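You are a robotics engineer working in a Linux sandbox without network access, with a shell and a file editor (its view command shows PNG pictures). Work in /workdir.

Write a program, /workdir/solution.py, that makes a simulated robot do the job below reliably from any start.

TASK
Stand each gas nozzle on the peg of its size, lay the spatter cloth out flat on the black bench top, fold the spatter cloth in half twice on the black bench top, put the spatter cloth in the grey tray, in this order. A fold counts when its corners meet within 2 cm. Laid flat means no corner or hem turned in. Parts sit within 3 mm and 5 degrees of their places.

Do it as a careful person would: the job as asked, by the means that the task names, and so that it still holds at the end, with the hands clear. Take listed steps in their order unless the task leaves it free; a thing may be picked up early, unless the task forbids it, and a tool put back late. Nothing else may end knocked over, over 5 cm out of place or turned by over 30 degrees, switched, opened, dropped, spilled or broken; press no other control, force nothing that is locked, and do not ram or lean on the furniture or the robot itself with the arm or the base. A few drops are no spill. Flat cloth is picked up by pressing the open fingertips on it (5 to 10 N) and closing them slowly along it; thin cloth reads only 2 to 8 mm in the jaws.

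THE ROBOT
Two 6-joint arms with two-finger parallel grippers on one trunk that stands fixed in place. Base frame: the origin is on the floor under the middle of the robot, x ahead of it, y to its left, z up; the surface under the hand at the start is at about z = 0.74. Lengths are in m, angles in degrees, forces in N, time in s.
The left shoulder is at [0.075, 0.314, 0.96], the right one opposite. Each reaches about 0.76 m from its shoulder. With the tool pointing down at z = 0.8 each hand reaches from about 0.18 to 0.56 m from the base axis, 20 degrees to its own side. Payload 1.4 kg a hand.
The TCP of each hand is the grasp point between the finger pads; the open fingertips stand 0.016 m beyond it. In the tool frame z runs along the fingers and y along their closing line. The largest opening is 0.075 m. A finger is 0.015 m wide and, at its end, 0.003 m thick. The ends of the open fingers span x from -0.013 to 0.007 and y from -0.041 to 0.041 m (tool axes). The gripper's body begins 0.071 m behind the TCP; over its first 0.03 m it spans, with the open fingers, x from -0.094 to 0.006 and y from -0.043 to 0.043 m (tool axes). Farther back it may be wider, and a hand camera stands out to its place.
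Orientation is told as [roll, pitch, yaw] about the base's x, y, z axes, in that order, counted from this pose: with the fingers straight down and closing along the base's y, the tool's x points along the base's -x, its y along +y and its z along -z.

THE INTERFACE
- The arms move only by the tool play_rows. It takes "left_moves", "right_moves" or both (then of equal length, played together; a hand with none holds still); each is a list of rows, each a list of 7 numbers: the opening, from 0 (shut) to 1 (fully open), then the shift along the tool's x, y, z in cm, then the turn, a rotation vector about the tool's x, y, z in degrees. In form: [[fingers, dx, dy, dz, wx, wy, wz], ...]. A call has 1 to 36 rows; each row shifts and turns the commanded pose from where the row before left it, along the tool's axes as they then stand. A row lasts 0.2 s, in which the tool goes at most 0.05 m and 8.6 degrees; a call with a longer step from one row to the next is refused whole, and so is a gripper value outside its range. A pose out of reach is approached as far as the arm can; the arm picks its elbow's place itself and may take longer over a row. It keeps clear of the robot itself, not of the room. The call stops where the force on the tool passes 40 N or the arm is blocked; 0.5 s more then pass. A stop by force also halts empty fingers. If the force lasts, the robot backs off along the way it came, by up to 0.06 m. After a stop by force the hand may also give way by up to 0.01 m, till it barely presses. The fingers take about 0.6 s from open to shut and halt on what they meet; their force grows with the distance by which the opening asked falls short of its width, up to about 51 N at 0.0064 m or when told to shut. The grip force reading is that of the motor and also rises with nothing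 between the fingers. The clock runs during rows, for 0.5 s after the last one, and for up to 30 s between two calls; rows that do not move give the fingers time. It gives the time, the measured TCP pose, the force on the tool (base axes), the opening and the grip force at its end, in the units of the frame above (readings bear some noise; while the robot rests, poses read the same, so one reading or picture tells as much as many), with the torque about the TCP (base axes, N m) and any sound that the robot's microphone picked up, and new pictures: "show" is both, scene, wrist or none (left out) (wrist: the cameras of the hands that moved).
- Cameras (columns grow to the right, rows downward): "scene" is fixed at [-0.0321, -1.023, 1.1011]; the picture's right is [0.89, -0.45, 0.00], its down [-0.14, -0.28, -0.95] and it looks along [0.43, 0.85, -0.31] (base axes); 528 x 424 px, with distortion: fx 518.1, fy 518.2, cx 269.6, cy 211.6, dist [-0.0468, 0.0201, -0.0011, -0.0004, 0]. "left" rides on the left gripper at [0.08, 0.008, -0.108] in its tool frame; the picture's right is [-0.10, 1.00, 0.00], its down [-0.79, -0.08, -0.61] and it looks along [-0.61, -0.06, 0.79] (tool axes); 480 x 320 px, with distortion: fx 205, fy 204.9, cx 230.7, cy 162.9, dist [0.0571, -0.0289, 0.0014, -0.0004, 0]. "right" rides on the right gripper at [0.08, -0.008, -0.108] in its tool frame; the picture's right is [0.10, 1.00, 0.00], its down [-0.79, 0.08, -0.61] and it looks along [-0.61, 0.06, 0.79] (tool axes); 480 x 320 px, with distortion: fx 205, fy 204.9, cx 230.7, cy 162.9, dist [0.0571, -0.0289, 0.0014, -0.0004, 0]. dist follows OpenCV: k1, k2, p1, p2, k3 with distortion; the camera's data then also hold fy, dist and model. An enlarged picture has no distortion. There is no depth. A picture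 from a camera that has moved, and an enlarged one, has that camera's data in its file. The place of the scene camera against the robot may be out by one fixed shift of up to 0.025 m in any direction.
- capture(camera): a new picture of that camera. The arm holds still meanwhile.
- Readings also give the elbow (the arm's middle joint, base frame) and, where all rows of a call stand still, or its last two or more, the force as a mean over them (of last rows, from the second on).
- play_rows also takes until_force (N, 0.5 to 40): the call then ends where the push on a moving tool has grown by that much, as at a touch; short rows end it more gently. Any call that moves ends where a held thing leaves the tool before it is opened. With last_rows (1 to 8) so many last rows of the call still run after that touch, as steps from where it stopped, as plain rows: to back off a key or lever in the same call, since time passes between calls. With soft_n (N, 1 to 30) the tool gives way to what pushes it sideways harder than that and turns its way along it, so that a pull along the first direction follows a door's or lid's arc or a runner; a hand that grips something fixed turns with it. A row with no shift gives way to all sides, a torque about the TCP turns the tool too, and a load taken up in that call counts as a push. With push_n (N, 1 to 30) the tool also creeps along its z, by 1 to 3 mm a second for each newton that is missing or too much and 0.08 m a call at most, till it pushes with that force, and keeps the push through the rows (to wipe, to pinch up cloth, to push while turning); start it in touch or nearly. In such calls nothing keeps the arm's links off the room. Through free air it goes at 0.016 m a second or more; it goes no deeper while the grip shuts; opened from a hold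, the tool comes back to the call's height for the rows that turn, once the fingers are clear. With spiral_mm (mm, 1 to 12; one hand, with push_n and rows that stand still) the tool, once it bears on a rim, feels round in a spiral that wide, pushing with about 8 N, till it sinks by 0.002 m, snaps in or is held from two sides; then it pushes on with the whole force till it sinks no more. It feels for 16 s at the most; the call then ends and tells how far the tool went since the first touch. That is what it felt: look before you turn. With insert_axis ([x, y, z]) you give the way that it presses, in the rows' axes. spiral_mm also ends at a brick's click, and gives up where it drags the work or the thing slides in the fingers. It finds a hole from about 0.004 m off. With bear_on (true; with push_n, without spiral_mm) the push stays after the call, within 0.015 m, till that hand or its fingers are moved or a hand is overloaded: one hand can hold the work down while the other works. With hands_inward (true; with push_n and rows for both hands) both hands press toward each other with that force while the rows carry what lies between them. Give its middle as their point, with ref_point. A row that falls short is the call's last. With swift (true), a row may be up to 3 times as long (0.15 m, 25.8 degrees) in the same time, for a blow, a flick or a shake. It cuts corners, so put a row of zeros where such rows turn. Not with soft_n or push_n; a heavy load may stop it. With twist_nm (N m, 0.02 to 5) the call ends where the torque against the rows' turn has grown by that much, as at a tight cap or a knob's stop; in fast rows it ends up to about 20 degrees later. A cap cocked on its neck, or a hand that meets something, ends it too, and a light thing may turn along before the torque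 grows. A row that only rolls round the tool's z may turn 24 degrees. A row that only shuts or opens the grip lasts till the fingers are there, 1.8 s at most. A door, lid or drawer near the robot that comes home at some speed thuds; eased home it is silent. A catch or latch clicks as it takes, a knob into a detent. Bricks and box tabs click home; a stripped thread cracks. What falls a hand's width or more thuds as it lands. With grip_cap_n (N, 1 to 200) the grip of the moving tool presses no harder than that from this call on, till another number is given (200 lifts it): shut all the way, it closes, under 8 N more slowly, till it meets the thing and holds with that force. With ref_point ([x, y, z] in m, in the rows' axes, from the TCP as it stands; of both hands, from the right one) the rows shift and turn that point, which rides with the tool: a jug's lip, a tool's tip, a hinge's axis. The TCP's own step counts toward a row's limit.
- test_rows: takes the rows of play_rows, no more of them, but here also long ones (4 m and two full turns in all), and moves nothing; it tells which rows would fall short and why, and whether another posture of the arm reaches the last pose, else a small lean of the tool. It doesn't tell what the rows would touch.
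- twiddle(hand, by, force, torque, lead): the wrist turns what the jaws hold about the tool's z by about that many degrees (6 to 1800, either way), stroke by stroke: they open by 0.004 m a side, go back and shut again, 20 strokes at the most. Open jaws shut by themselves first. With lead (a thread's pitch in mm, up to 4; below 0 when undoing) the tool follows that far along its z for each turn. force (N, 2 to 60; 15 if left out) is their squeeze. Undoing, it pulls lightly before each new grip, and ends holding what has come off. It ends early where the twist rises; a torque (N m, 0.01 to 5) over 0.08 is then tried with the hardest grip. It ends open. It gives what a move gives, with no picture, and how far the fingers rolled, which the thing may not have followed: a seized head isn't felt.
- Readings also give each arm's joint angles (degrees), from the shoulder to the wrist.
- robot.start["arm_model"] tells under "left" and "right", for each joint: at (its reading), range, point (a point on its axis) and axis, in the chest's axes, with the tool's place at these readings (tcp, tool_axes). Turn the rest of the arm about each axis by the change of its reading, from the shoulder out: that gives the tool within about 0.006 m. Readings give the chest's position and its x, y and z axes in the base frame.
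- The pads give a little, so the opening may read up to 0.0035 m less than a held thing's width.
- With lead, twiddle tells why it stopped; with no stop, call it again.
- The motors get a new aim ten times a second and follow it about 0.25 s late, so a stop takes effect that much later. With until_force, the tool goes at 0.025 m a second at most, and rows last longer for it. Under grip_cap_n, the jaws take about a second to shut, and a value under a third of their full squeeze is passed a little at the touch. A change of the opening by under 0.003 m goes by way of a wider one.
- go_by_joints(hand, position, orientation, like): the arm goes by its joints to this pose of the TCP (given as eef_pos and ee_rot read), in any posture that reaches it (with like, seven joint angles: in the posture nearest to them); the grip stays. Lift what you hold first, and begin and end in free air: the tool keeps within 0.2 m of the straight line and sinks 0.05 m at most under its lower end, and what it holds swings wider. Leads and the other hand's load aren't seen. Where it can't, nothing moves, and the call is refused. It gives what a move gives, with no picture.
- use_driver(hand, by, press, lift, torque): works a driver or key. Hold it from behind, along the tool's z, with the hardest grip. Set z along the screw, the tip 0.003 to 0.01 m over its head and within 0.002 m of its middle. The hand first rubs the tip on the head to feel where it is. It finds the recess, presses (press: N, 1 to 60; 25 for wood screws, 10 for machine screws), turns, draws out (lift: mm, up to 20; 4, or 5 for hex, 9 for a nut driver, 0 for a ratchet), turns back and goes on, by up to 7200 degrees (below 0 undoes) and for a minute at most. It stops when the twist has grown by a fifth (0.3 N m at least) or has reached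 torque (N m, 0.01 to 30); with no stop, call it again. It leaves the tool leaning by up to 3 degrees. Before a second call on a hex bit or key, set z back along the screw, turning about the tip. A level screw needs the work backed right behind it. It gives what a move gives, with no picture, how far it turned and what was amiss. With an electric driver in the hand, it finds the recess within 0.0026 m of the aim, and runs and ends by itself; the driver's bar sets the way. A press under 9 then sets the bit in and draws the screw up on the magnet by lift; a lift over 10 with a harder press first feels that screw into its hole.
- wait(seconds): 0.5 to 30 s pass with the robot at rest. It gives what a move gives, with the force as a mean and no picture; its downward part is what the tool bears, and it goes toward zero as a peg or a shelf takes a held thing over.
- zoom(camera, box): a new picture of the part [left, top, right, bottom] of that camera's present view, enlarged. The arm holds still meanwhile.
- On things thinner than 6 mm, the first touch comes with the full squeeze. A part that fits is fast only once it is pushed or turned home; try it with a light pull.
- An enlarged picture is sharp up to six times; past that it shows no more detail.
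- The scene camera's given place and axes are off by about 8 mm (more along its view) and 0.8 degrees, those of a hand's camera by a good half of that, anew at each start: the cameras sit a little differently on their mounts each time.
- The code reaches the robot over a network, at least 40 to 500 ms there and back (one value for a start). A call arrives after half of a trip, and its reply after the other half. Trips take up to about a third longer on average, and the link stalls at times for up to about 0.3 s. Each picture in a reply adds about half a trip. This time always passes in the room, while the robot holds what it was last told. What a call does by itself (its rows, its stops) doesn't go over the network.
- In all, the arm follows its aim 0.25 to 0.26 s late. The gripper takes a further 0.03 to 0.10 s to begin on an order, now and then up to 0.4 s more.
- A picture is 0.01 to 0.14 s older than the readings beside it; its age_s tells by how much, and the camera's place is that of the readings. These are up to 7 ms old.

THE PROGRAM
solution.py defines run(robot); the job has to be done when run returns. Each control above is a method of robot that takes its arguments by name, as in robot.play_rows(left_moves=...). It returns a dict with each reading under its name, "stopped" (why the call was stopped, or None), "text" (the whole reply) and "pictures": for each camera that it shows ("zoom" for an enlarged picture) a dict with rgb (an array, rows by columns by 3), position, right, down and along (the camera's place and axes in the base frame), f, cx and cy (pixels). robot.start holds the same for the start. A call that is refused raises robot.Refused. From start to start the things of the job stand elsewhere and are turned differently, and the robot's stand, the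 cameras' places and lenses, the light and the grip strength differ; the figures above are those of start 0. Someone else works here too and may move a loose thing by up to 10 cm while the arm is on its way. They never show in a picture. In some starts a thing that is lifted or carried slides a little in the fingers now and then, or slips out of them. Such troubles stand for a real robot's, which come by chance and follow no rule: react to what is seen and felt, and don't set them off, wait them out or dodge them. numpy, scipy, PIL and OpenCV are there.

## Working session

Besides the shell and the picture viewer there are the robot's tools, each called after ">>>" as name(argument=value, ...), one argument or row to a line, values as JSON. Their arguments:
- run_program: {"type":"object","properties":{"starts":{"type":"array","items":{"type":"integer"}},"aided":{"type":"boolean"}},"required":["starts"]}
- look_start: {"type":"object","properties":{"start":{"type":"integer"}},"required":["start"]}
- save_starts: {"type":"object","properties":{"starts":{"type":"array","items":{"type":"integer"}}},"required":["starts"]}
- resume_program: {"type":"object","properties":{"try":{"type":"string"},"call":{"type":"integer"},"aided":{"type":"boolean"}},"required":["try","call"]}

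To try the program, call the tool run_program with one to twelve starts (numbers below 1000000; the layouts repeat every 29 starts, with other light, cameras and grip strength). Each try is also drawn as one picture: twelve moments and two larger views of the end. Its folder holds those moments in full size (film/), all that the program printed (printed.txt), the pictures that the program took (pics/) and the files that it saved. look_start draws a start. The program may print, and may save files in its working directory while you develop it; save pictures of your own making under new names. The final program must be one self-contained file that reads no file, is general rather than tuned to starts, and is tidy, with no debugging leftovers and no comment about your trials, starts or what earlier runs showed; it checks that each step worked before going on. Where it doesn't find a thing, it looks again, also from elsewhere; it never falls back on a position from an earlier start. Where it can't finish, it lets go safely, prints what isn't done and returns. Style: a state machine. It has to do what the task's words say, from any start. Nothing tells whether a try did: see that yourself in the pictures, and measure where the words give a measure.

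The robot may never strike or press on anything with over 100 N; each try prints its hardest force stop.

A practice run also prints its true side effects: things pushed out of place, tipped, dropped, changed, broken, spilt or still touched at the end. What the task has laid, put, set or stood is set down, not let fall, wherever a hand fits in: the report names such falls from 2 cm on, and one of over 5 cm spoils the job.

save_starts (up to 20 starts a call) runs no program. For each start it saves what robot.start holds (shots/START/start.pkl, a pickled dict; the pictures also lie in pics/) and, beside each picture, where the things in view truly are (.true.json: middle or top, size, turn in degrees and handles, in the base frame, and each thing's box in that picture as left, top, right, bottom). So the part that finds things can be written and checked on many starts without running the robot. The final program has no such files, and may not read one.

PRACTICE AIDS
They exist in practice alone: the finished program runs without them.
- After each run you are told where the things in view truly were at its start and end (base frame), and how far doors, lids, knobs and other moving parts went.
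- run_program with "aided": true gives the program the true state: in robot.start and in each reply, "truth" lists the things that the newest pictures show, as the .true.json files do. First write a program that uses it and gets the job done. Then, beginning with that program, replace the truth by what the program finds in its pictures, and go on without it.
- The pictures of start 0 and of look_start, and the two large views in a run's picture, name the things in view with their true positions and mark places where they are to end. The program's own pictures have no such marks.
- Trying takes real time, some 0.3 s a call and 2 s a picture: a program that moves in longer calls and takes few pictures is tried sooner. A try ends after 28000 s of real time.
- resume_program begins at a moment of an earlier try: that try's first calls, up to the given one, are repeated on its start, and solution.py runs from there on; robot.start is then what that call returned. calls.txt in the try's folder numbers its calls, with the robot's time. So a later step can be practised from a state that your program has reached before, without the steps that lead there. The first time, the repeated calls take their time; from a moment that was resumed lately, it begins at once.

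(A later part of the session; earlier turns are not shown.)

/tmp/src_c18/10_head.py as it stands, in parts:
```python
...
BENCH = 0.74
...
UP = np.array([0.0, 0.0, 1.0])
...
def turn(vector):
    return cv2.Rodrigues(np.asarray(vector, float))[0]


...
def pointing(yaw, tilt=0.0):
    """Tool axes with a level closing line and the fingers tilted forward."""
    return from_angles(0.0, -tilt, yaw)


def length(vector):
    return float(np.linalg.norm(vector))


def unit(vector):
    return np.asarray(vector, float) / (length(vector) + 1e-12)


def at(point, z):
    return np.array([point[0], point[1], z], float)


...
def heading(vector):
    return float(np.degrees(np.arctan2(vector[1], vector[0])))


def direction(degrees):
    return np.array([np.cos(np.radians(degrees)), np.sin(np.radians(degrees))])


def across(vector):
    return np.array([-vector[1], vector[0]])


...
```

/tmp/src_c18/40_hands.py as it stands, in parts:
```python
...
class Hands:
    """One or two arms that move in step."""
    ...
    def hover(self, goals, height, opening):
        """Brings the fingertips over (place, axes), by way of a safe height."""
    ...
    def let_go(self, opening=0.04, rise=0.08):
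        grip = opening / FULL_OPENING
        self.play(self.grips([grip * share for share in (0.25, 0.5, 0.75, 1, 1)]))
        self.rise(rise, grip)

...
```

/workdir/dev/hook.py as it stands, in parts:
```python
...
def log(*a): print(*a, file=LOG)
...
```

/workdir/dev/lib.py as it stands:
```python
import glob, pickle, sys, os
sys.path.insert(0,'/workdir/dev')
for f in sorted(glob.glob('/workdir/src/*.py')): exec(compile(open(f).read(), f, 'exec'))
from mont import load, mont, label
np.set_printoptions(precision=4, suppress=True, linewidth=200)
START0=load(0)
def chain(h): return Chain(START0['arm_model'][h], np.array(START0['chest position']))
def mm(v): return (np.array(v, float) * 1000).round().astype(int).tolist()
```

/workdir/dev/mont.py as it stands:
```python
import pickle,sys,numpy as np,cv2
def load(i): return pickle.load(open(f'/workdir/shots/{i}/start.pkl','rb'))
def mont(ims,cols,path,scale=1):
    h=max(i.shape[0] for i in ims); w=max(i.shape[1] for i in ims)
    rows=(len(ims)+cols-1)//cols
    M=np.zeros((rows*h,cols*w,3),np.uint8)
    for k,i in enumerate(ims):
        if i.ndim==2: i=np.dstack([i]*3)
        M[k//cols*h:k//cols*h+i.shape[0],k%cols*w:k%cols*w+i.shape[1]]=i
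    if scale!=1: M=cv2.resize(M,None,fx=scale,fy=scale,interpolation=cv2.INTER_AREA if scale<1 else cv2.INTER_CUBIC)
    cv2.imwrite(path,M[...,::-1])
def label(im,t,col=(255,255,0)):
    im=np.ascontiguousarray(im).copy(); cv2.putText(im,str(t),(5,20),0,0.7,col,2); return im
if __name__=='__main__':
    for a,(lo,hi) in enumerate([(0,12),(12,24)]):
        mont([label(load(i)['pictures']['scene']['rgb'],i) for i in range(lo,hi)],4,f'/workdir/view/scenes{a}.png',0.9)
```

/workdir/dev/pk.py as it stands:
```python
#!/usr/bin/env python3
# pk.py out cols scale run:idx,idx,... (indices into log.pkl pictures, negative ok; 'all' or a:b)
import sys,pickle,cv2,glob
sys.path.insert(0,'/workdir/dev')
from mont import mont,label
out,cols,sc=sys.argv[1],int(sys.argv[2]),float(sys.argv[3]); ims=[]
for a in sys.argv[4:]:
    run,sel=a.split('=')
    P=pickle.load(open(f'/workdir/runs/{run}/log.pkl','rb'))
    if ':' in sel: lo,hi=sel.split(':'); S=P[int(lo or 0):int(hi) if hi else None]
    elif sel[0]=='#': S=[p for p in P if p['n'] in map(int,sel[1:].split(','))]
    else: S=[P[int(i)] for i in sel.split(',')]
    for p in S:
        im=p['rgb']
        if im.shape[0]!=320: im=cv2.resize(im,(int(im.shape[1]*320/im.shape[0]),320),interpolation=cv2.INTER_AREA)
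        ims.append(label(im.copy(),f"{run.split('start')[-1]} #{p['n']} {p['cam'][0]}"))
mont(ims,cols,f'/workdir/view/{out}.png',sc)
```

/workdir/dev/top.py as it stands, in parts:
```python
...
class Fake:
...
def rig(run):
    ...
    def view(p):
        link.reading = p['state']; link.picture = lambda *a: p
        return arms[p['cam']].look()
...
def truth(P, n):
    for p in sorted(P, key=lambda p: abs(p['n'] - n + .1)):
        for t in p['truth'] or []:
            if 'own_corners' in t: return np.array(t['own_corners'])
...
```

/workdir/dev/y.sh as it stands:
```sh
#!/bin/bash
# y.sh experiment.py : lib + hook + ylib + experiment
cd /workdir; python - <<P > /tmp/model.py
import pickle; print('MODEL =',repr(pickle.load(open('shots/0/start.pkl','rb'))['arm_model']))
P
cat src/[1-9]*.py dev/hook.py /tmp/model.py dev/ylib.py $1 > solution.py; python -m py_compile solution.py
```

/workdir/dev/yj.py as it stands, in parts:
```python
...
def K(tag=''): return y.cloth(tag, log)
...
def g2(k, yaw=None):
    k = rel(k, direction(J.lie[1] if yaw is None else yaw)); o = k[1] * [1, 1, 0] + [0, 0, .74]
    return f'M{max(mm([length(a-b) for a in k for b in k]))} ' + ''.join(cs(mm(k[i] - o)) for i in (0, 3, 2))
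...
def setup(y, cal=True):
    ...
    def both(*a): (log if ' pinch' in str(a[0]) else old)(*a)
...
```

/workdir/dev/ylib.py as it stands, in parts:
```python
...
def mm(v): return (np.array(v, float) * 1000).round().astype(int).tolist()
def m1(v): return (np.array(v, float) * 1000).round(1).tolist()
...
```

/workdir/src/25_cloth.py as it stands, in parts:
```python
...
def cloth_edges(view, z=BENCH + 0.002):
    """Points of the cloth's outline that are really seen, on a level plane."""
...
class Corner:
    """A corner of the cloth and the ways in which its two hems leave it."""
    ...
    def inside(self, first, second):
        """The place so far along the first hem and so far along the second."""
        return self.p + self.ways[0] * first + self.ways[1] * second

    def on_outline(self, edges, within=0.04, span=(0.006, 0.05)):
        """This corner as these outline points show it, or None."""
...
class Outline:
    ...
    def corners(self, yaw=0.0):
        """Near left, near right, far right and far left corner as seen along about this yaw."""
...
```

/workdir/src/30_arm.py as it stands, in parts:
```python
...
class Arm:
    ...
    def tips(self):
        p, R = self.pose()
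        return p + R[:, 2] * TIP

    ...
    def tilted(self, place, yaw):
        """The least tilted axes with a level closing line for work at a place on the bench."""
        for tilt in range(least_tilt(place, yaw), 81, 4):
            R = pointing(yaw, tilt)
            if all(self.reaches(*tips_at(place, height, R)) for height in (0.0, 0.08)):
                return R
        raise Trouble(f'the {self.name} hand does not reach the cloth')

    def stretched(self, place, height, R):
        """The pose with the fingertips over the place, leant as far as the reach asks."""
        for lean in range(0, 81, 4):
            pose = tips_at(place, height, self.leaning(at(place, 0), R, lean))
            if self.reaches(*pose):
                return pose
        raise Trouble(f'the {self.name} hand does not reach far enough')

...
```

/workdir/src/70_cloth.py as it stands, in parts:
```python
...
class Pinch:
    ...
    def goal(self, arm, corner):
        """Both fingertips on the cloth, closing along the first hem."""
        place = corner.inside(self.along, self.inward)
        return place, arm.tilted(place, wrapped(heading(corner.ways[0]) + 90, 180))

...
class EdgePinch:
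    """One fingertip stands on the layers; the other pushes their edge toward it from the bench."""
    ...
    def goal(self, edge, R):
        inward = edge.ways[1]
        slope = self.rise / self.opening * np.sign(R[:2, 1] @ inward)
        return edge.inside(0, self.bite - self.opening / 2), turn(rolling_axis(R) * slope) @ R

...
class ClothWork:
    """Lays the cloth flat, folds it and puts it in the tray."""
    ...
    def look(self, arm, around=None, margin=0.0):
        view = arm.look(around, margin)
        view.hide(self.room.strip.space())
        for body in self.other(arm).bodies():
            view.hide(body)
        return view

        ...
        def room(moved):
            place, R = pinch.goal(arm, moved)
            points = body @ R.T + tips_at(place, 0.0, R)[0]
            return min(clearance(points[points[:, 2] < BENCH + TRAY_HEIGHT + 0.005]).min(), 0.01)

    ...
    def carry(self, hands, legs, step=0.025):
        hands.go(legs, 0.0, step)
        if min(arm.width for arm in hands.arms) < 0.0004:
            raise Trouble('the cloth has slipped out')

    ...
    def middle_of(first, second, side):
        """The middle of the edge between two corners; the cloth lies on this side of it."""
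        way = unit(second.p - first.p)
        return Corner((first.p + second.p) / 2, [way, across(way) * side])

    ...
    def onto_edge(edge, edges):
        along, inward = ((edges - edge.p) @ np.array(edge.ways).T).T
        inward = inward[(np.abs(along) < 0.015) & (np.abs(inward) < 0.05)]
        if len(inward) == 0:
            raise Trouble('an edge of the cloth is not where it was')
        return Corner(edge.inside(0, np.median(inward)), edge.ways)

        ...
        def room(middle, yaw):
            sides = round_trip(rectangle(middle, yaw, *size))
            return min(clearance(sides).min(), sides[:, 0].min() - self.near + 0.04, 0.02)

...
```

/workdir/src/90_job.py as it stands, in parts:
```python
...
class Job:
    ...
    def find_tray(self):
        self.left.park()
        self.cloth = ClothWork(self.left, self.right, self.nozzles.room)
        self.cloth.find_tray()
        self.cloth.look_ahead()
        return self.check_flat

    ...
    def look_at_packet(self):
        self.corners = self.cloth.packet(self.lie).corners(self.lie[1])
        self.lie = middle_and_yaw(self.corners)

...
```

```bash
cd /workdir; cat dev/ylib.py dev/hook.py | cut -c1-220; grep -l resume dev/*.py; sed -n 525,545p runs/089_start29/calls.txt | cut -c1-120
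```

```text
import glob, re
def mm(v): return (np.array(v, float) * 1000).round().astype(int).tolist()
def m1(v): return (np.array(v, float) * 1000).round(1).tolist()
def wrap(cls, name, after=None, before=None):
    f = getattr(cls, name)
    def g(self, *a, **k):
        if before: before(self, *a, **k)
        r = f(self, *a, **k)
        if after: after(self, r, *a, **k)
        return r
    g.__name__ = name; setattr(cls, name, g)
class Y:
    def __init__(s, robot):
        s.spy = Spy(robot)
        s.k = int(re.findall(r'start(\d+)', os.getcwd())[-1])
    def calibrate(s):
        old = sorted(glob.glob(f'/workdir/runs/*_start{s.k}/cal.pkl'))
        if old:
            s.L.offsets, s.L.shift, s.R.offsets, s.R.shift, pose = pickle.load(open(old[-1], 'rb')); s.strip = Strip(*pose)
        else:
            v = Survey(s.L, s.R); v.make(); s.strip = v.strip
            pickle.dump((s.L.offsets, s.L.shift, s.R.offsets, s.R.shift, s.strip.pose), open('cal.pkl', 'wb'))
        s.room = Room(s.strip)
    def cloth(s, tag='', say=both):
        s.link.picture('scene'); c = s.spy.thing('spatter'); k = np.array(c['own_corners'])
        d = lambda i, j: mm(k[i, :2] - k[j, :2])
        if tag.startswith('f1'): t = f'gaps {d(0,3)} {d(1,2)}'
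        elif tag.startswith('f2'): t = f'max {max(mm([length(a-b) for a in k for b in k]))} 0-1 {d(0,1)} 3-2 {d(3,2)} 0-3 {d(0,3)} 1-2 {d(1,2)}'
        else: t = f'sides {mm([length(k[i] - k[i-3]) for i in range(4)])} c0 {mm(k[0]-[0,0,.74])}'
        say(f'#{s.spy.n}', tag, t, c['lies_open'], mm(c['top_z'] - .74)); log('   corners', mm(k))
        return k
def run(robot):
    global y
    y = Y(robot)
    try: go(y)
    except Trouble as t: both(f'#{y.spy.n} TROUBLE', t); log(traceback.format_exc())
    except Exception: both(traceback.format_exc()[-900:])
    y.spy.save(); both('real', round(time.time() - T0))
def pinch_note(h, r, goals, *a, **k):
    both(f'#{y.spy.n} pinch', [(arm.name[0], m1(arm.width)) for arm in h.arms])
    log('   tips off', [mm(arm.tips() - at(g[0], BENCH)) for arm, g in zip(h.arms, goals)])
wrap(Hands, 'pinch', pinch_note)


# ================================================================ dev hook
import pickle, time, sys, traceback, os
np.set_printoptions(precision=4, suppress=True, linewidth=200)
LOG = open('log.txt', 'w', buffering=1)
T0 = time.time()
MODEL = None
def log(*a): print(*a, file=LOG)
def both(*a): log(*a); print(*a, flush=True)
class Spy:
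    def __init__(s, robot):
        s.robot, s.Refused = robot, robot.Refused
        s.start = dict(robot.start); s.n = 0; s.pics = []; s.last = s.start
        s.truth = {}; s.note(s.start)
        if 'arm_model' not in s.start:
            s.start['arm_model'] = MODEL
    def note(s, r):
        for t in r.get('truth') or []:
            s.truth[t['name'] + (' floor' if t['name'] == 'grey tray' and 'top' in t else '')] = t
    def thing(s, n):
        for k, t in s.truth.items():
            if k.startswith(n): return t
    def __getattr__(s, name):
        f = getattr(s.robot, name)
        def call(**kw):
            r = f(**kw); s.n += 1; s.note(r)
            if 'time_s' in r: s.last = r
            opt = {k: (len(v) if k.endswith('moves') else v) for k, v in kw.items()}
            txt = ''
            if name in ('play_rows', 'wait', 'go_by_joints'):
                for h in ('left', 'right'):
                    if h + '_moves' in kw or name == 'wait' or kw.get('hand') == h:
                        txt += f" | {h[0]} {r[h+'_eef_pos']} {r[h+'_ee_rot']} F{r[h+'_ft_force']} w{r[h+'_gripper_width']} {r[h+'_finger_force']}"
                x = {k: v for k, v in r.items() if not k.startswith(('left_', 'right_', 'chest', 'time_s', 'text', 'truth', 'pictures')) and v and 'joints allow' not in k}
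                if x: txt += f' {x}'
            log(f"#{s.n} t={s.last.get('time_s')} {name} {opt}{txt}")
            for cam, p in (r.get('pictures') or {}).items():
                s.pics.append(dict(p, n=s.n, cam=kw.get('camera', cam), box=kw.get('box'), truth=r.get('truth'),
                                   state={k: v for k, v in s.last.items() if k not in ('pictures', 'text', 'arm_model', 'truth')}))
            return r
        return call
    def save(s):
        pickle.dump(s.pics, open('log.pkl', 'wb'))
def draw_strip(view, strip, name):
    im = cv2.resize(view.rgb, None, fx=2, fy=2, interpolation=cv2.INTER_CUBIC)
    for body in [PLATE_BODY] + PEG_HEADS:
        pts, _ = outline(view, body, view.R.T @ strip.R, view.R.T @ (strip.p - view.p), 4)
        if len(pts):
            for u in view.pixels(pts @ strip.R.T + strip.p): cv2.circle(im, tuple(int(a) for a in np.clip(u * 2 + .5, -9, 9999)), 1, (255, 0, 255), -1)
    im[cv2.resize(view.hidden, None, fx=2, fy=2) > 0] //= 2
    cv2.imwrite(name, im[..., ::-1])
525 858.4 s play_rows
526 859.9 s play_rows
527 861.4 s play_rows
528 863.5 s play_rows
529 867.6 s play_rows
530 870.4 s play_rows
531 870.8 s capture
532 873.7 s play_rows
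533 874.1 s capture
534 874.7 s capture
535 878.5 s play_rows
536 878.9 s zoom
537 880.4 s play_rows
538 881.6 s play_rows
539 882.7 s play_rows
540 886.0 s play_rows
541 887.4 s play_rows
542 888.9 s play_rows
543 890.4 s play_rows
544 891.9 s play_rows
545 893.4 s play_rows
```

```bash
cd /workdir; cp -r src /tmp/src_c19; cat > dev/y31.py <<'P'
exec(open('/workdir/dev/yj.py').read())
exec(open('/workdir/dev/v31.py').read())
def go(y):
    J = setup(y)
    J.cloth = w = ClothWork(y.L, y.R, y.room)
    k = K('start'); J.lie = (k[:, :2].mean(0) + 0, 0)
    w.find_tray(); t = w.room.tray
    J.lie = (k[:, :2].mean(0) - direction(t.yaw + 90) * 0.11, t.yaw + 90); J.done = 3
    J.look_at_packet()
    both('q', g2(K('q')))
    variant(w, J.corners, lambda tag: (y.R.look(), both(tag, g2(K(tag), t.yaw + 90), m1(y.R.width))))
P
cat > dev/v31.py <<'P'
def variant(self, corners, show, DRAW=0.9, TILT=0, H=0.08):
    arm, tray = self.right, self.room.tray
    shift, rise, least = self.CREASE_PINCHES[0]
    pinch = EdgePinch(0.058, 0.042, rise, least)
    hands, edge = Hands(arm), self.middle_of(corners[0], corners[1], 1)
    edge.p = edge.inside(shift, 0)
    R = arm.tilted(edge.p, heading(edge.ways[0]))
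    hands.hover([pinch.goal(edge, R)], 0.075, pinch.opening)
    edge = self.onto_edge(edge, cloth_edges(self.look(arm, [at(edge.p, BENCH)], 0.07), BENCH + 0.008))
    hands.pinch([pinch.goal(edge, R)], pinch.opening, 13.0, pinch.top, [edge.ways[1] * DRAW], pinch.rise)
    show('pinched')
    start, end = arm.tips()[:2], tray.p + tray.way * 0.09
    yaws = heading(edge.ways[0]), tray.yaw
    for share, height in ((0.0, 0.03), (0.05, 0.07), (0.2, 0.08), (0.4, 0.08), (0.6, 0.08), (0.8, 0.08), (1.0, 0.05), (1.0, 0.022)):
        self.carry(hands, [[arm.stretched(start + (end - start) * share, height, pointing(np.interp(share, (0, 1), yaws)))]], 0.02)
        self.left.look()
        show(f'{share} {height}')
    hands.let_go(0.026, 0.14); show('end')
P
dev/y.sh dev/y31.py
```

```text
(no output)
```

>>> resume_program(
  try="089_start29",
  call=530,
  aided=true,
)

```text
start 29: the program ran to its end; ended at 938 s after 61 calls; force stops 0; side effects: none; picture: runs/090_start29/film.png
truly, at the start (base frame, m): ten millimetre gas nozzle middle [0.366, 0.531, 0.756], turned -15.0 degrees; thirteen millimetre gas nozzle middle [0.625, 0.392, 0.758], turned -105.0 degrees; sixteen millimetre gas nozzle middle [0.457, 0.342, 0.759], turned 96.0 degrees; nineteen millimetre gas nozzle middle [0.601, 0.487, 0.761], turned 48.0 degrees; twenty-two millimetre gas nozzle middle [0.561, 0.374, 0.762], turned -52.0 degrees; twenty-five millimetre gas nozzle middle [0.343, 0.399, 0.763], turned 165.0 degrees; spatter cloth middle [0.518, -0.065, 0.745], its own corners [[0.482, -0.095, 0.744], [0.379, -0.282, 0.741], [0.405, -0.151, 0.742], [0.694, 0.148, 0.765]], 52% lying open; black bench top top [0.6, -0.03, 0.74], turned -90.0 degrees; grey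 tray top [0.452, -0.446, 0.744], turned -95.0 degrees; wide bush middle [0.445, 0.79, 0.757], turned -90.0 degrees; grey tray middle [0.452, -0.446, 0.757], turned -95.0 degrees
truly, at the end (base frame, m): ten millimetre gas nozzle middle [0.335, 0.259, 0.77], turned -12.0 degrees; thirteen millimetre gas nozzle middle [0.388, 0.259, 0.772], turned -103.0 degrees; sixteen millimetre gas nozzle middle [0.441, 0.26, 0.773], turned 96.0 degrees; nineteen millimetre gas nozzle middle [0.494, 0.259, 0.775], turned 44.0 degrees; twenty-two millimetre gas nozzle middle [0.547, 0.26, 0.776], turned -58.0 degrees; twenty-five millimetre gas nozzle middle [0.6, 0.26, 0.777], turned 161.0 degrees; spatter cloth middle [0.434, -0.466, 0.749], its own corners [[0.341, -0.377, 0.748], [0.357, -0.364, 0.745], [0.354, -0.353, 0.747], [0.358, -0.349, 0.748]], 28% lying open; black bench top top [0.6, -0.03, 0.74], turned -90.0 degrees; grey tray top [0.452, -0.446, 0.744], turned -95.0 degrees; grey tray middle [0.452, -0.446, 0.757], turned -95.0 degrees
q M17 [12,-4,6][16,-2,4][12,2,3]
pinched M17 [5,1,6][16,-1,4][12,2,3] 10.6
0.0 0.03 M23 [-3,10,4][17,-1,4][12,2,3] 9.0
0.05 0.07 M24 [-5,10,3][17,0,4][12,3,3] 9.0
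0.2 0.08 M24 [-5,9,3][17,0,4][12,3,3] 9.0
0.4 0.08 M25 [-5,11,3][17,0,4][12,3,3] 9.0
0.6 0.08 M30 [-11,13,3][16,1,3][12,4,3] 9.0
0.8 0.08 M33 [-17,14,8][14,1,8][10,4,7] 9.0
1.0 0.05 M33 [-16,14,8][14,0,8][10,4,7] 9.0
1.0 0.022 M33 [-16,14,8][15,2,8][11,5,7] 9.0
end M33 [-15,15,8][15,1,8][11,4,7] 25.6
real 1066
```

```bash
cd /workdir; cat > dev/v31.py <<'P'
def variant0(self, corners, show, SH=-0.02, DRAW=0.9, TILT=0, H=0.08, OP=0.058, BITE=0.042, F=13.0, RISE=0.008, SIDE=0.0):
    arm, tray = self.right, self.room.tray
    pinch = EdgePinch(OP, BITE, RISE, 0.008)
    hands, edge = Hands(arm), self.middle_of(corners[0], corners[1], 1)
    edge.p = edge.inside(SH, 0)
    R = arm.tilted(edge.p, heading(edge.ways[0]))
    hands.hover([pinch.goal(edge, R)], 0.075, pinch.opening)
    edge = self.onto_edge(edge, cloth_edges(self.look(arm, [at(edge.p, BENCH)], 0.07), BENCH + 0.008))
    hands.pinch([pinch.goal(edge, R)], pinch.opening, F, pinch.top, [edge.ways[1] * DRAW], pinch.rise)
    show('pinched')
    start, end = arm.tips()[:2], tray.p + tray.way * 0.09 + across(tray.way) * SIDE
    yaws = heading(edge.ways[0]), tray.yaw
    tilt = turn(np.cross(at(tray.way, 0), UP) * np.radians(TILT))
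    for n, (share, height) in enumerate(((0.0, 0.03), (0.05, H - .01), (0.2, H), (0.4, H), (0.6, H), (0.8, H), (1.0, 0.05), (1.0, 0.022))):
        self.carry(hands, [[arm.stretched(start + (end - start) * share, height, tilt @ pointing(np.interp(share, (0, 1), yaws)))]], 0.02)
        if n in (1, 3, 5): show(f'{share}')
    hands.let_go(0.026, 0.14); show('end')
    k = K('e'); both('out', mm(np.abs((k[:, :2] - tray.p) @ np.array([tray.way, across(tray.way)]).T).max(0)))
def variant(*a):
    L = open('/workdir/dev/v31.txt').read().split('\n'); open('/workdir/dev/v31.txt', 'w').write('\n'.join(L[1:]))
    both(L[0]); variant0(*a, **eval(f'dict({L[0]})'))
P
printf 'SH=0.03\nSH=0.06\nSH=0.0,TILT=30\nSH=0.0,DRAW=1.2,H=.06\n' > dev/v31.txt
```

```text
(no output)
```

>>> resume_program(
  try="089_start29",
  call=530,
  aided=true,
)

```text
start 29: the program ran to its end; ended at 938 s after 44 calls; force stops 0; side effects: none; picture: runs/091_start29/film.png
truly, at the start (base frame, m): ten millimetre gas nozzle middle [0.366, 0.531, 0.756], turned -15.0 degrees; thirteen millimetre gas nozzle middle [0.625, 0.392, 0.758], turned -105.0 degrees; sixteen millimetre gas nozzle middle [0.457, 0.342, 0.759], turned 96.0 degrees; nineteen millimetre gas nozzle middle [0.601, 0.487, 0.761], turned 48.0 degrees; twenty-two millimetre gas nozzle middle [0.561, 0.374, 0.762], turned -52.0 degrees; twenty-five millimetre gas nozzle middle [0.343, 0.399, 0.763], turned 165.0 degrees; spatter cloth middle [0.518, -0.065, 0.745], its own corners [[0.482, -0.095, 0.744], [0.379, -0.282, 0.741], [0.405, -0.151, 0.742], [0.694, 0.148, 0.765]], 52% lying open; black bench top top [0.6, -0.03, 0.74], turned -90.0 degrees; grey tray top [0.452, -0.446, 0.744], turned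 -95.0 degrees; wide bush middle [0.445, 0.79, 0.757], turned -90.0 degrees; grey tray middle [0.452, -0.446, 0.757], turned -95.0 degrees
truly, at the end (base frame, m): ten millimetre gas nozzle middle [0.335, 0.259, 0.77], turned -12.0 degrees; thirteen millimetre gas nozzle middle [0.388, 0.259, 0.772], turned -103.0 degrees; sixteen millimetre gas nozzle middle [0.441, 0.26, 0.773], turned 96.0 degrees; nineteen millimetre gas nozzle middle [0.494, 0.259, 0.775], turned 44.0 degrees; twenty-two millimetre gas nozzle middle [0.547, 0.26, 0.776], turned -58.0 degrees; twenty-five millimetre gas nozzle middle [0.6, 0.26, 0.777], turned 161.0 degrees; spatter cloth middle [0.416, -0.464, 0.749], its own corners [[0.378, -0.344, 0.75], [0.379, -0.339, 0.745], [0.382, -0.33, 0.747], [0.389, -0.329, 0.748]], 27% lying open; black bench top top [0.6, -0.03, 0.74], turned -90.0 degrees; grey tray top [0.452, -0.446, 0.744], turned -95.0 degrees; grey tray middle [0.452, -0.446, 0.757], turned -95.0 degrees
q M17 [11,-4,6][16,-2,4][12,2,3]
SH=0.03
pinched M17 [9,-3,6][16,-1,4][12,2,3] 10.9
0.05 M17 [10,-4,6][16,-2,4][12,2,3] 10.2
0.4 M16 [7,-4,6][16,-4,4][12,0,3] 10.2
0.8 M24 [-6,-1,22][0,-8,35][0,0,28] 4.2
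end M19 [-5,0,10][11,-9,8][9,-2,7] 26.2
out [107, 50]
real 110
```

>>> resume_program(
  try="089_start29",
  call=530,
  aided=true,
)

```text
start 29: the program ran to its end; ended at 930 s after 44 calls; force stops 0; side effects: none; picture: runs/092_start29/film.png
truly, at the start (base frame, m): ten millimetre gas nozzle middle [0.366, 0.531, 0.756], turned -15.0 degrees; thirteen millimetre gas nozzle middle [0.625, 0.392, 0.758], turned -105.0 degrees; sixteen millimetre gas nozzle middle [0.457, 0.342, 0.759], turned 96.0 degrees; nineteen millimetre gas nozzle middle [0.601, 0.487, 0.761], turned 48.0 degrees; twenty-two millimetre gas nozzle middle [0.561, 0.374, 0.762], turned -52.0 degrees; twenty-five millimetre gas nozzle middle [0.343, 0.399, 0.763], turned 165.0 degrees; spatter cloth middle [0.518, -0.065, 0.745], its own corners [[0.482, -0.095, 0.744], [0.379, -0.282, 0.741], [0.405, -0.151, 0.742], [0.694, 0.148, 0.765]], 52% lying open; black bench top top [0.6, -0.03, 0.74], turned -90.0 degrees; grey tray top [0.452, -0.446, 0.744], turned -95.0 degrees; wide bush middle [0.445, 0.79, 0.757], turned -90.0 degrees; grey tray middle [0.452, -0.446, 0.757], turned -95.0 degrees
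truly, at the end (base frame, m): ten millimetre gas nozzle middle [0.335, 0.259, 0.77], turned -12.0 degrees; thirteen millimetre gas nozzle middle [0.388, 0.259, 0.772], turned -103.0 degrees; sixteen millimetre gas nozzle middle [0.441, 0.26, 0.773], turned 96.0 degrees; nineteen millimetre gas nozzle middle [0.494, 0.259, 0.775], turned 44.0 degrees; twenty-two millimetre gas nozzle middle [0.547, 0.26, 0.776], turned -58.0 degrees; twenty-five millimetre gas nozzle middle [0.6, 0.26, 0.777], turned 161.0 degrees; spatter cloth middle [0.419, -0.447, 0.749], its own corners [[0.395, -0.325, 0.75], [0.401, -0.316, 0.746], [0.405, -0.31, 0.759], [0.409, -0.314, 0.758]], 27% lying open; black bench top top [0.6, -0.03, 0.74], turned -90.0 degrees; grey tray top [0.452, -0.446, 0.744], turned -95.0 degrees; grey tray middle [0.452, -0.446, 0.757], turned -95.0 degrees
q M17 [12,-4,6][16,-2,4][12,3,3]
SH=0.06
pinched M16 [10,-5,6][15,-2,4][12,2,3] 12.2
0.05 M17 [10,-3,6][16,-1,4][12,3,3] 11.2
0.4 M16 [1,-1,6][14,-7,4][12,0,3] 11.2
0.8 M20 [-3,5,49][-5,-9,60][-4,-2,59] 11.2
end M20 [-10,5,10][3,-8,18][6,-3,19] 25.9
out [127, 35]
real 110
```

```bash
cd /workdir; printf 'SH=0.025,H=.125\nSH=0.025,TILT=30,H=.06\n' > dev/v31.txt
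```

```text
(no output)
```

>>> resume_program(
  try="089_start29",
  call=530,
  aided=true,
)

```text
start 29: the program ran to its end; ended at 930 s after 44 calls; force stops 0; side effects: none; picture: runs/093_start29/film.png
truly, at the start (base frame, m): ten millimetre gas nozzle middle [0.366, 0.531, 0.756], turned -15.0 degrees; thirteen millimetre gas nozzle middle [0.625, 0.392, 0.758], turned -105.0 degrees; sixteen millimetre gas nozzle middle [0.457, 0.342, 0.759], turned 96.0 degrees; nineteen millimetre gas nozzle middle [0.601, 0.487, 0.761], turned 48.0 degrees; twenty-two millimetre gas nozzle middle [0.561, 0.374, 0.762], turned -52.0 degrees; twenty-five millimetre gas nozzle middle [0.343, 0.399, 0.763], turned 165.0 degrees; spatter cloth middle [0.518, -0.065, 0.745], its own corners [[0.482, -0.095, 0.744], [0.379, -0.282, 0.741], [0.405, -0.151, 0.742], [0.694, 0.148, 0.765]], 52% lying open; black bench top top [0.6, -0.03, 0.74], turned -90.0 degrees; grey tray top [0.452, -0.446, 0.744], turned -95.0 degrees; wide bush middle [0.445, 0.79, 0.757], turned -90.0 degrees; grey tray middle [0.452, -0.446, 0.757], turned -95.0 degrees
truly, at the end (base frame, m): ten millimetre gas nozzle middle [0.335, 0.259, 0.77], turned -12.0 degrees; thirteen millimetre gas nozzle middle [0.388, 0.259, 0.772], turned -103.0 degrees; sixteen millimetre gas nozzle middle [0.441, 0.26, 0.773], turned 96.0 degrees; nineteen millimetre gas nozzle middle [0.494, 0.259, 0.775], turned 44.0 degrees; twenty-two millimetre gas nozzle middle [0.547, 0.26, 0.776], turned -58.0 degrees; twenty-five millimetre gas nozzle middle [0.6, 0.26, 0.777], turned 161.0 degrees; spatter cloth middle [0.423, -0.458, 0.748], its own corners [[0.379, -0.335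, 0.749], [0.376, -0.339, 0.745], [0.382, -0.325, 0.745], [0.387, -0.323, 0.748]], 27% lying open; black bench top top [0.6, -0.03, 0.74], turned -90.0 degrees; grey tray top [0.452, -0.446, 0.744], turned -95.0 degrees; grey tray middle [0.452, -0.446, 0.757], turned -95.0 degrees
q M17 [12,-4,6][16,-2,4][12,2,3]
SH=0.025,H=.125
pinched M17 [11,-3,6][16,-1,4][12,2,3] 11.8
0.05 M16 [11,-3,6][15,-1,4][12,2,3] 11.5
0.4 M17 [11,-6,6][16,-5,4][12,-1,3] 11.5
0.8 M20 [5,-2,9][19,-7,8][14,-3,5] 11.2
end M20 [4,-3,9][17,-9,8][15,-5,5] 26.2
out [113, 53]
real 113
```

>>> resume_program(
  try="089_start29",
  call=530,
  aided=true,
)

```text
start 29: the program ran to its end; ended at 930 s after 44 calls; force stops 0; side effects: none; picture: runs/094_start29/film.png
truly, at the start (base frame, m): ten millimetre gas nozzle middle [0.366, 0.531, 0.756], turned -15.0 degrees; thirteen millimetre gas nozzle middle [0.625, 0.392, 0.758], turned -105.0 degrees; sixteen millimetre gas nozzle middle [0.457, 0.342, 0.759], turned 96.0 degrees; nineteen millimetre gas nozzle middle [0.601, 0.487, 0.761], turned 48.0 degrees; twenty-two millimetre gas nozzle middle [0.561, 0.374, 0.762], turned -52.0 degrees; twenty-five millimetre gas nozzle middle [0.343, 0.399, 0.763], turned 165.0 degrees; spatter cloth middle [0.518, -0.065, 0.745], its own corners [[0.482, -0.095, 0.744], [0.379, -0.282, 0.741], [0.405, -0.151, 0.742], [0.694, 0.148, 0.765]], 52% lying open; black bench top top [0.6, -0.03, 0.74], turned -90.0 degrees; grey tray top [0.452, -0.446, 0.744], turned -95.0 degrees; wide bush middle [0.445, 0.79, 0.757], turned -90.0 degrees; grey tray middle [0.452, -0.446, 0.757], turned -95.0 degrees
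truly, at the end (base frame, m): ten millimetre gas nozzle middle [0.335, 0.259, 0.77], turned -12.0 degrees; thirteen millimetre gas nozzle middle [0.388, 0.259, 0.772], turned -103.0 degrees; sixteen millimetre gas nozzle middle [0.441, 0.26, 0.773], turned 96.0 degrees; nineteen millimetre gas nozzle middle [0.494, 0.259, 0.775], turned 44.0 degrees; twenty-two millimetre gas nozzle middle [0.547, 0.26, 0.776], turned -58.0 degrees; twenty-five millimetre gas nozzle middle [0.6, 0.26, 0.777], turned 161.0 degrees; spatter cloth middle [0.418, -0.461, 0.749], its own corners [[0.369, -0.343, 0.75], [0.373, -0.339, 0.745], [0.374, -0.33, 0.747], [0.378, -0.328, 0.748]], 27% lying open; black bench top top [0.6, -0.03, 0.74], turned -90.0 degrees; grey tray top [0.452, -0.446, 0.744], turned -95.0 degrees; grey tray middle [0.452, -0.446, 0.757], turned -95.0 degrees
q M17 [12,-4,6][16,-2,4][12,3,3]
SH=0.025,TILT=30,H=.06
pinched M17 [11,-3,6][16,-1,4][12,3,3] 11.8
0.05 M17 [11,-3,6][16,-1,4][12,2,3] 11.5
0.4 M17 [5,1,6][16,-3,4][12,1,3] 11.5
0.8 M23 [-4,5,49][-4,-4,61][-2,1,54] 11.5
end M18 [-4,4,10][11,-4,8][9,0,7] 25.9
out [107, 59]
real 120
```

```bash
cd /workdir; python dev/pk.py a 4 0.65 091_start29=-8: 093_start29=-8: 094_start29=-8:
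```

```text
(no output)
```

View /workdir/view/a.png

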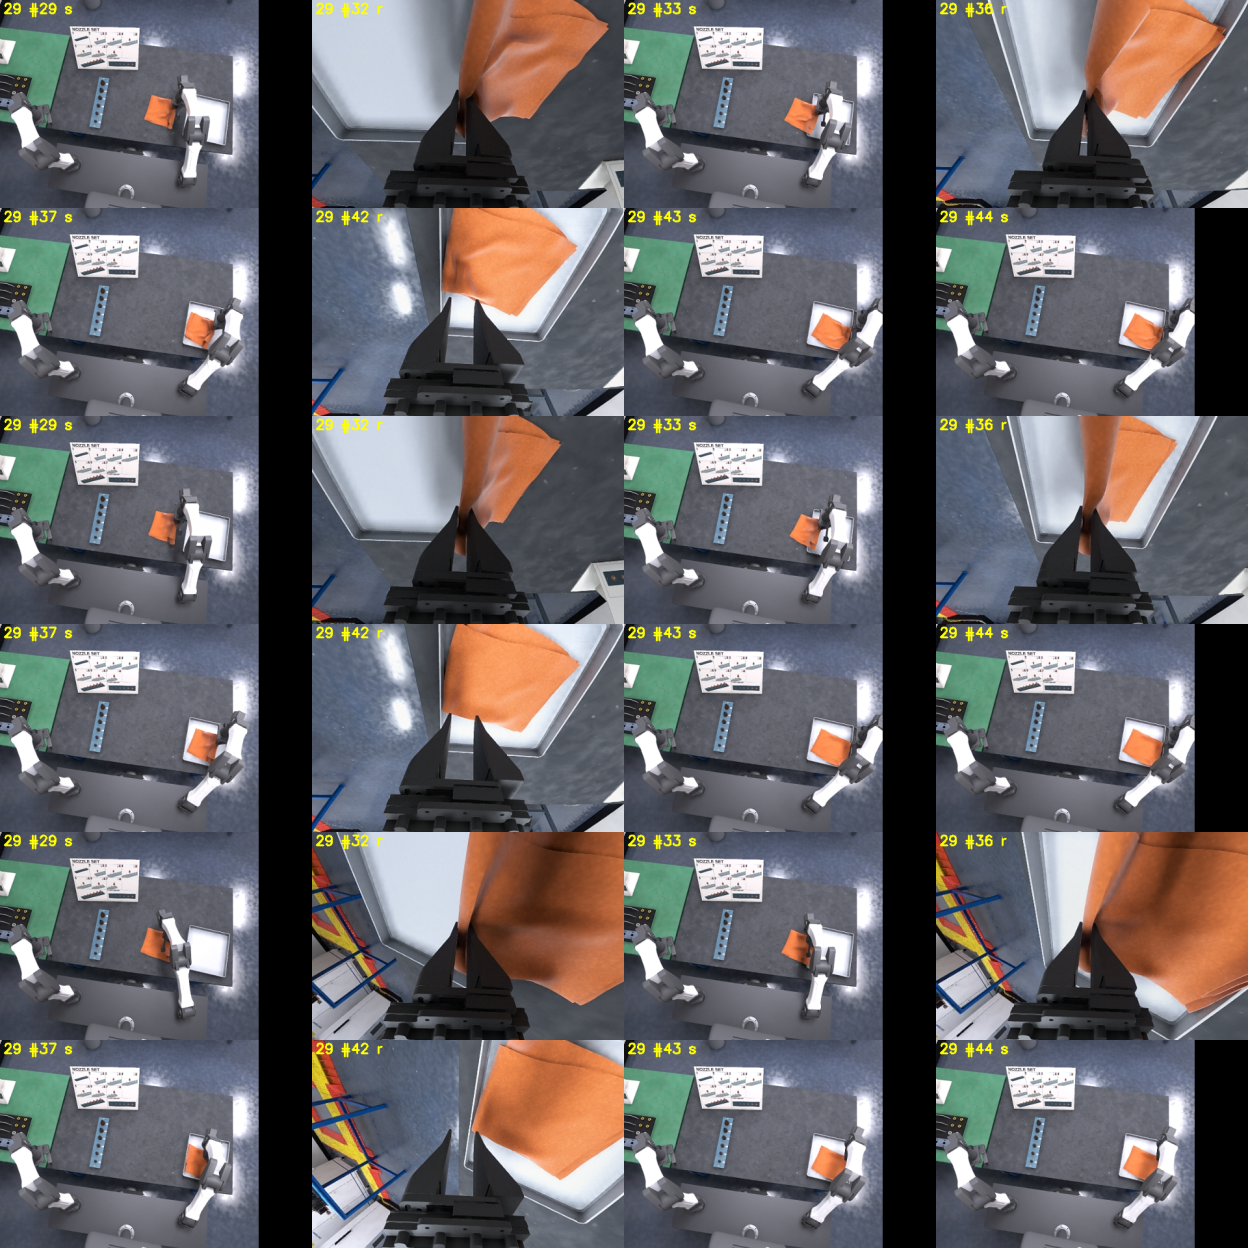

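```bash
cd /workdir; grep -A14 "FREE" runs/089_start56/log.txt | grep -B12 "do not reach" | grep -E "line|carry|leg" | cut -c1-160; grep -B8 -m3 "FREE" runs/089_start56/log.txt | grep play_rows | tail -3 | cut -c1-260
cat > /tmp/imb.py <<'P'
exec(open('/workdir/dev/top.py').read().split("if __name__")[0])
for run in sorted(glob.glob('/workdir/runs/089_*')):
    run=run.split('/')[-1]
    try: P,view,arms,strip=rig(run)
    except Exception as e: continue
    L=open(f'/workdir/runs/{run}/log.txt').read().split('\n')
    for i,(a,b) in enumerate(zip(P,P[1:])):
        s=a['state']
        if a['cam']=='left' and b['cam']=='right' and b['n']==a['n']+1 and s['left_gripper_width']<.005 and s['right_gripper_width']<.005 and abs(abs(s['left_ee_rot'][2])-90)<20 and s['left_eef_pos'][2]<.84 and s['left_eef_pos'][1]-s['right_eef_pos'][1]>.3:
            K=truth(P,a['n']); K0=truth(P,P[i-1]['n']); o=[]
            for p,h,(n,f) in ((a,'left',(0,3)),(b,'right',(1,2))):
                v=view(p); arm=arms[h]; tips=arm.tips()[:2]
                ed=cloth_edges(v,BENCH+.0015)
                ends=[]
                for j in (n,f):
                    m={0:(1,3),3:(2,0),1:(0,2),2:(3,1)}[j]
                    ways=[unit((K0[q]-K0[j])[:2]) for q in m]
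                    ends.append(Corner(K0[j,:2]+unit(tips-K0[j,:2])*.045,ways).on_outline(ed,.05,(.008,.05)))
                t=length(K[n,:2]-tips)-length(K[f,:2]-tips)
                pre=(K0[n,:2]+K0[f,:2])/2
                seen=None if None in ends else (round(1000*(length(ends[0].p-tips)-length(ends[1].p-tips))),[round(1000*e.blunt) for e in ends])
                o.append(f'{h[0]} true {round(t*1000)} ({round(1000*length(K[n,:2]-tips))},{round(1000*length(K[f,:2]-tips))}) seen {seen} off {round(1000*(tips-pre)[0])} side {round(1000*length(K0[n]-K0[f]))}')
            nxt=[l for l in L if l.startswith('#') and (' f1 ' in l or 'FREE' in l) and int(l.split()[0][1:])>=a['n']]
            print(run[-2:],a['n'],' | '.join(o),'=>',nxt[0][:26] if nxt else '')
P
python /tmp/imb.py
```

```text
#542 t=543.3 play_rows {'left_moves': 5, 'right_moves': 5} | l [0.3794, 0.0698, 0.8119] [0.3, -1.5, -90.3] F[0.0, 0.3, -0.7] w0.0026 17.4 | r [0.39, -0.3293, 0.8104] [-0.6, -0.3, 87.6] F[-0.1, -0.3, -0.7] w0.0026 16.5
#545 t=545.7 play_rows {'left_moves': 8, 'right_moves': 8} | l [0.3835, 0.0688, 0.9629] [0.3, -1.9, -88.0] F[-3.1, 1.4, -2.1] w0.0026 16.6 | r [0.3917, -0.328, 0.9627] [-1.4, -0.3, 89.6] F[0.0, -0.4, -1.8] w0.0026 16.5
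#546 t=548.4 play_rows {'left_moves': 10, 'right_moves': 10} | l [0.5227, 0.0781, 0.9582] [17.3, -3.4, -88.9] F[2.4, -0.8, 0.5] w0.0026 16.4 | r [0.5218, -0.3235, 0.9525] [-17.3, -0.7, 89.3] F[-2.4, 0.3, -1.1] w0.0026 16.1
29 357 l true 17 (145,127) seen (28, [4, 2]) off -1 side 354 | r true -7 (135,142) seen (9, [2, 1]) off -9 side 352 => #358 FREE Traceback (most 
29 416 l true -12 (135,147) seen (-4, [4, 2]) off -8 side 351 | r true -12 (132,144) seen (4, [1, 1]) off -9 side 352 => #426 f1 [-8,9][-1,12] s[18
31 513 l true 14 (141,127) seen (21, [4, 2]) off 0 side 353 | r true -10 (129,140) seen (4, [6, 2]) off -5 side 350 => #523 f1 [21,4][-6,8] s[170
35 680 l true 2 (142,141) seen (1, [2, 2]) off -1 side 354 | r true -16 (131,148) seen (-3, [2, 1]) off -5 side 352 => #690 f1 [-6,8][-5,6] s[181
37 391 l true 9 (144,135) seen (-3, [8, 2]) off 10 side 353 | r true 0 (141,141) seen (2, [1, 1]) off -1 side 351 => #401 f1 [-11,5][-3,10] s[1
40 358 l true -16 (137,152) seen (0, [2, 2]) off -8 side 347 | r true 1 (138,137) seen (10, [2, 2]) off -3 side 353 => #370 f1 [-10,17][-5,17] s[
41 469 l true 15 (142,127) seen (18, [7, 3]) off 2 side 348 | r true -15 (129,144) seen (-3, [1, 2]) off -8 side 351 => #479 f1 [15,15][-1,5] s[17
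47 408 l true -13 (137,150) seen (3, [5, 2]) off -5 side 355 | r true -19 (130,148) seen (3, [1, 1]) off -11 side 353 => #418 f1 [-6,8][-6,8] s[179
49 429 l true 24 (156,133) seen (32, [5, 2]) off -3 side 356 | r true -3 (137,140) seen (3, [1, 2]) off -6 side 354 => #430 FREE Traceback (most 
49 490 l true -4 (139,143) seen (0, [3, 2]) off -11 side 353 | r true -4 (136,140) seen (2, [2, 1]) off -6 side 353 => #500 f1 [-9,11][-6,10] s[1
52 415 l true -18 (133,151) seen (2, [3, 2]) off -11 side 355 | r true -29 (125,154) seen (-2, [2, 1]) off -12 side 354 => #425 f1 [-6,9][-9,8] s[173
56 543 l true -12 (136,148) seen (4, [4, 2]) off -9 side 355 | r true -6 (135,142) seen (-2, [1, 2]) off 1 side 350 => #546 FREE Traceback (most 
```

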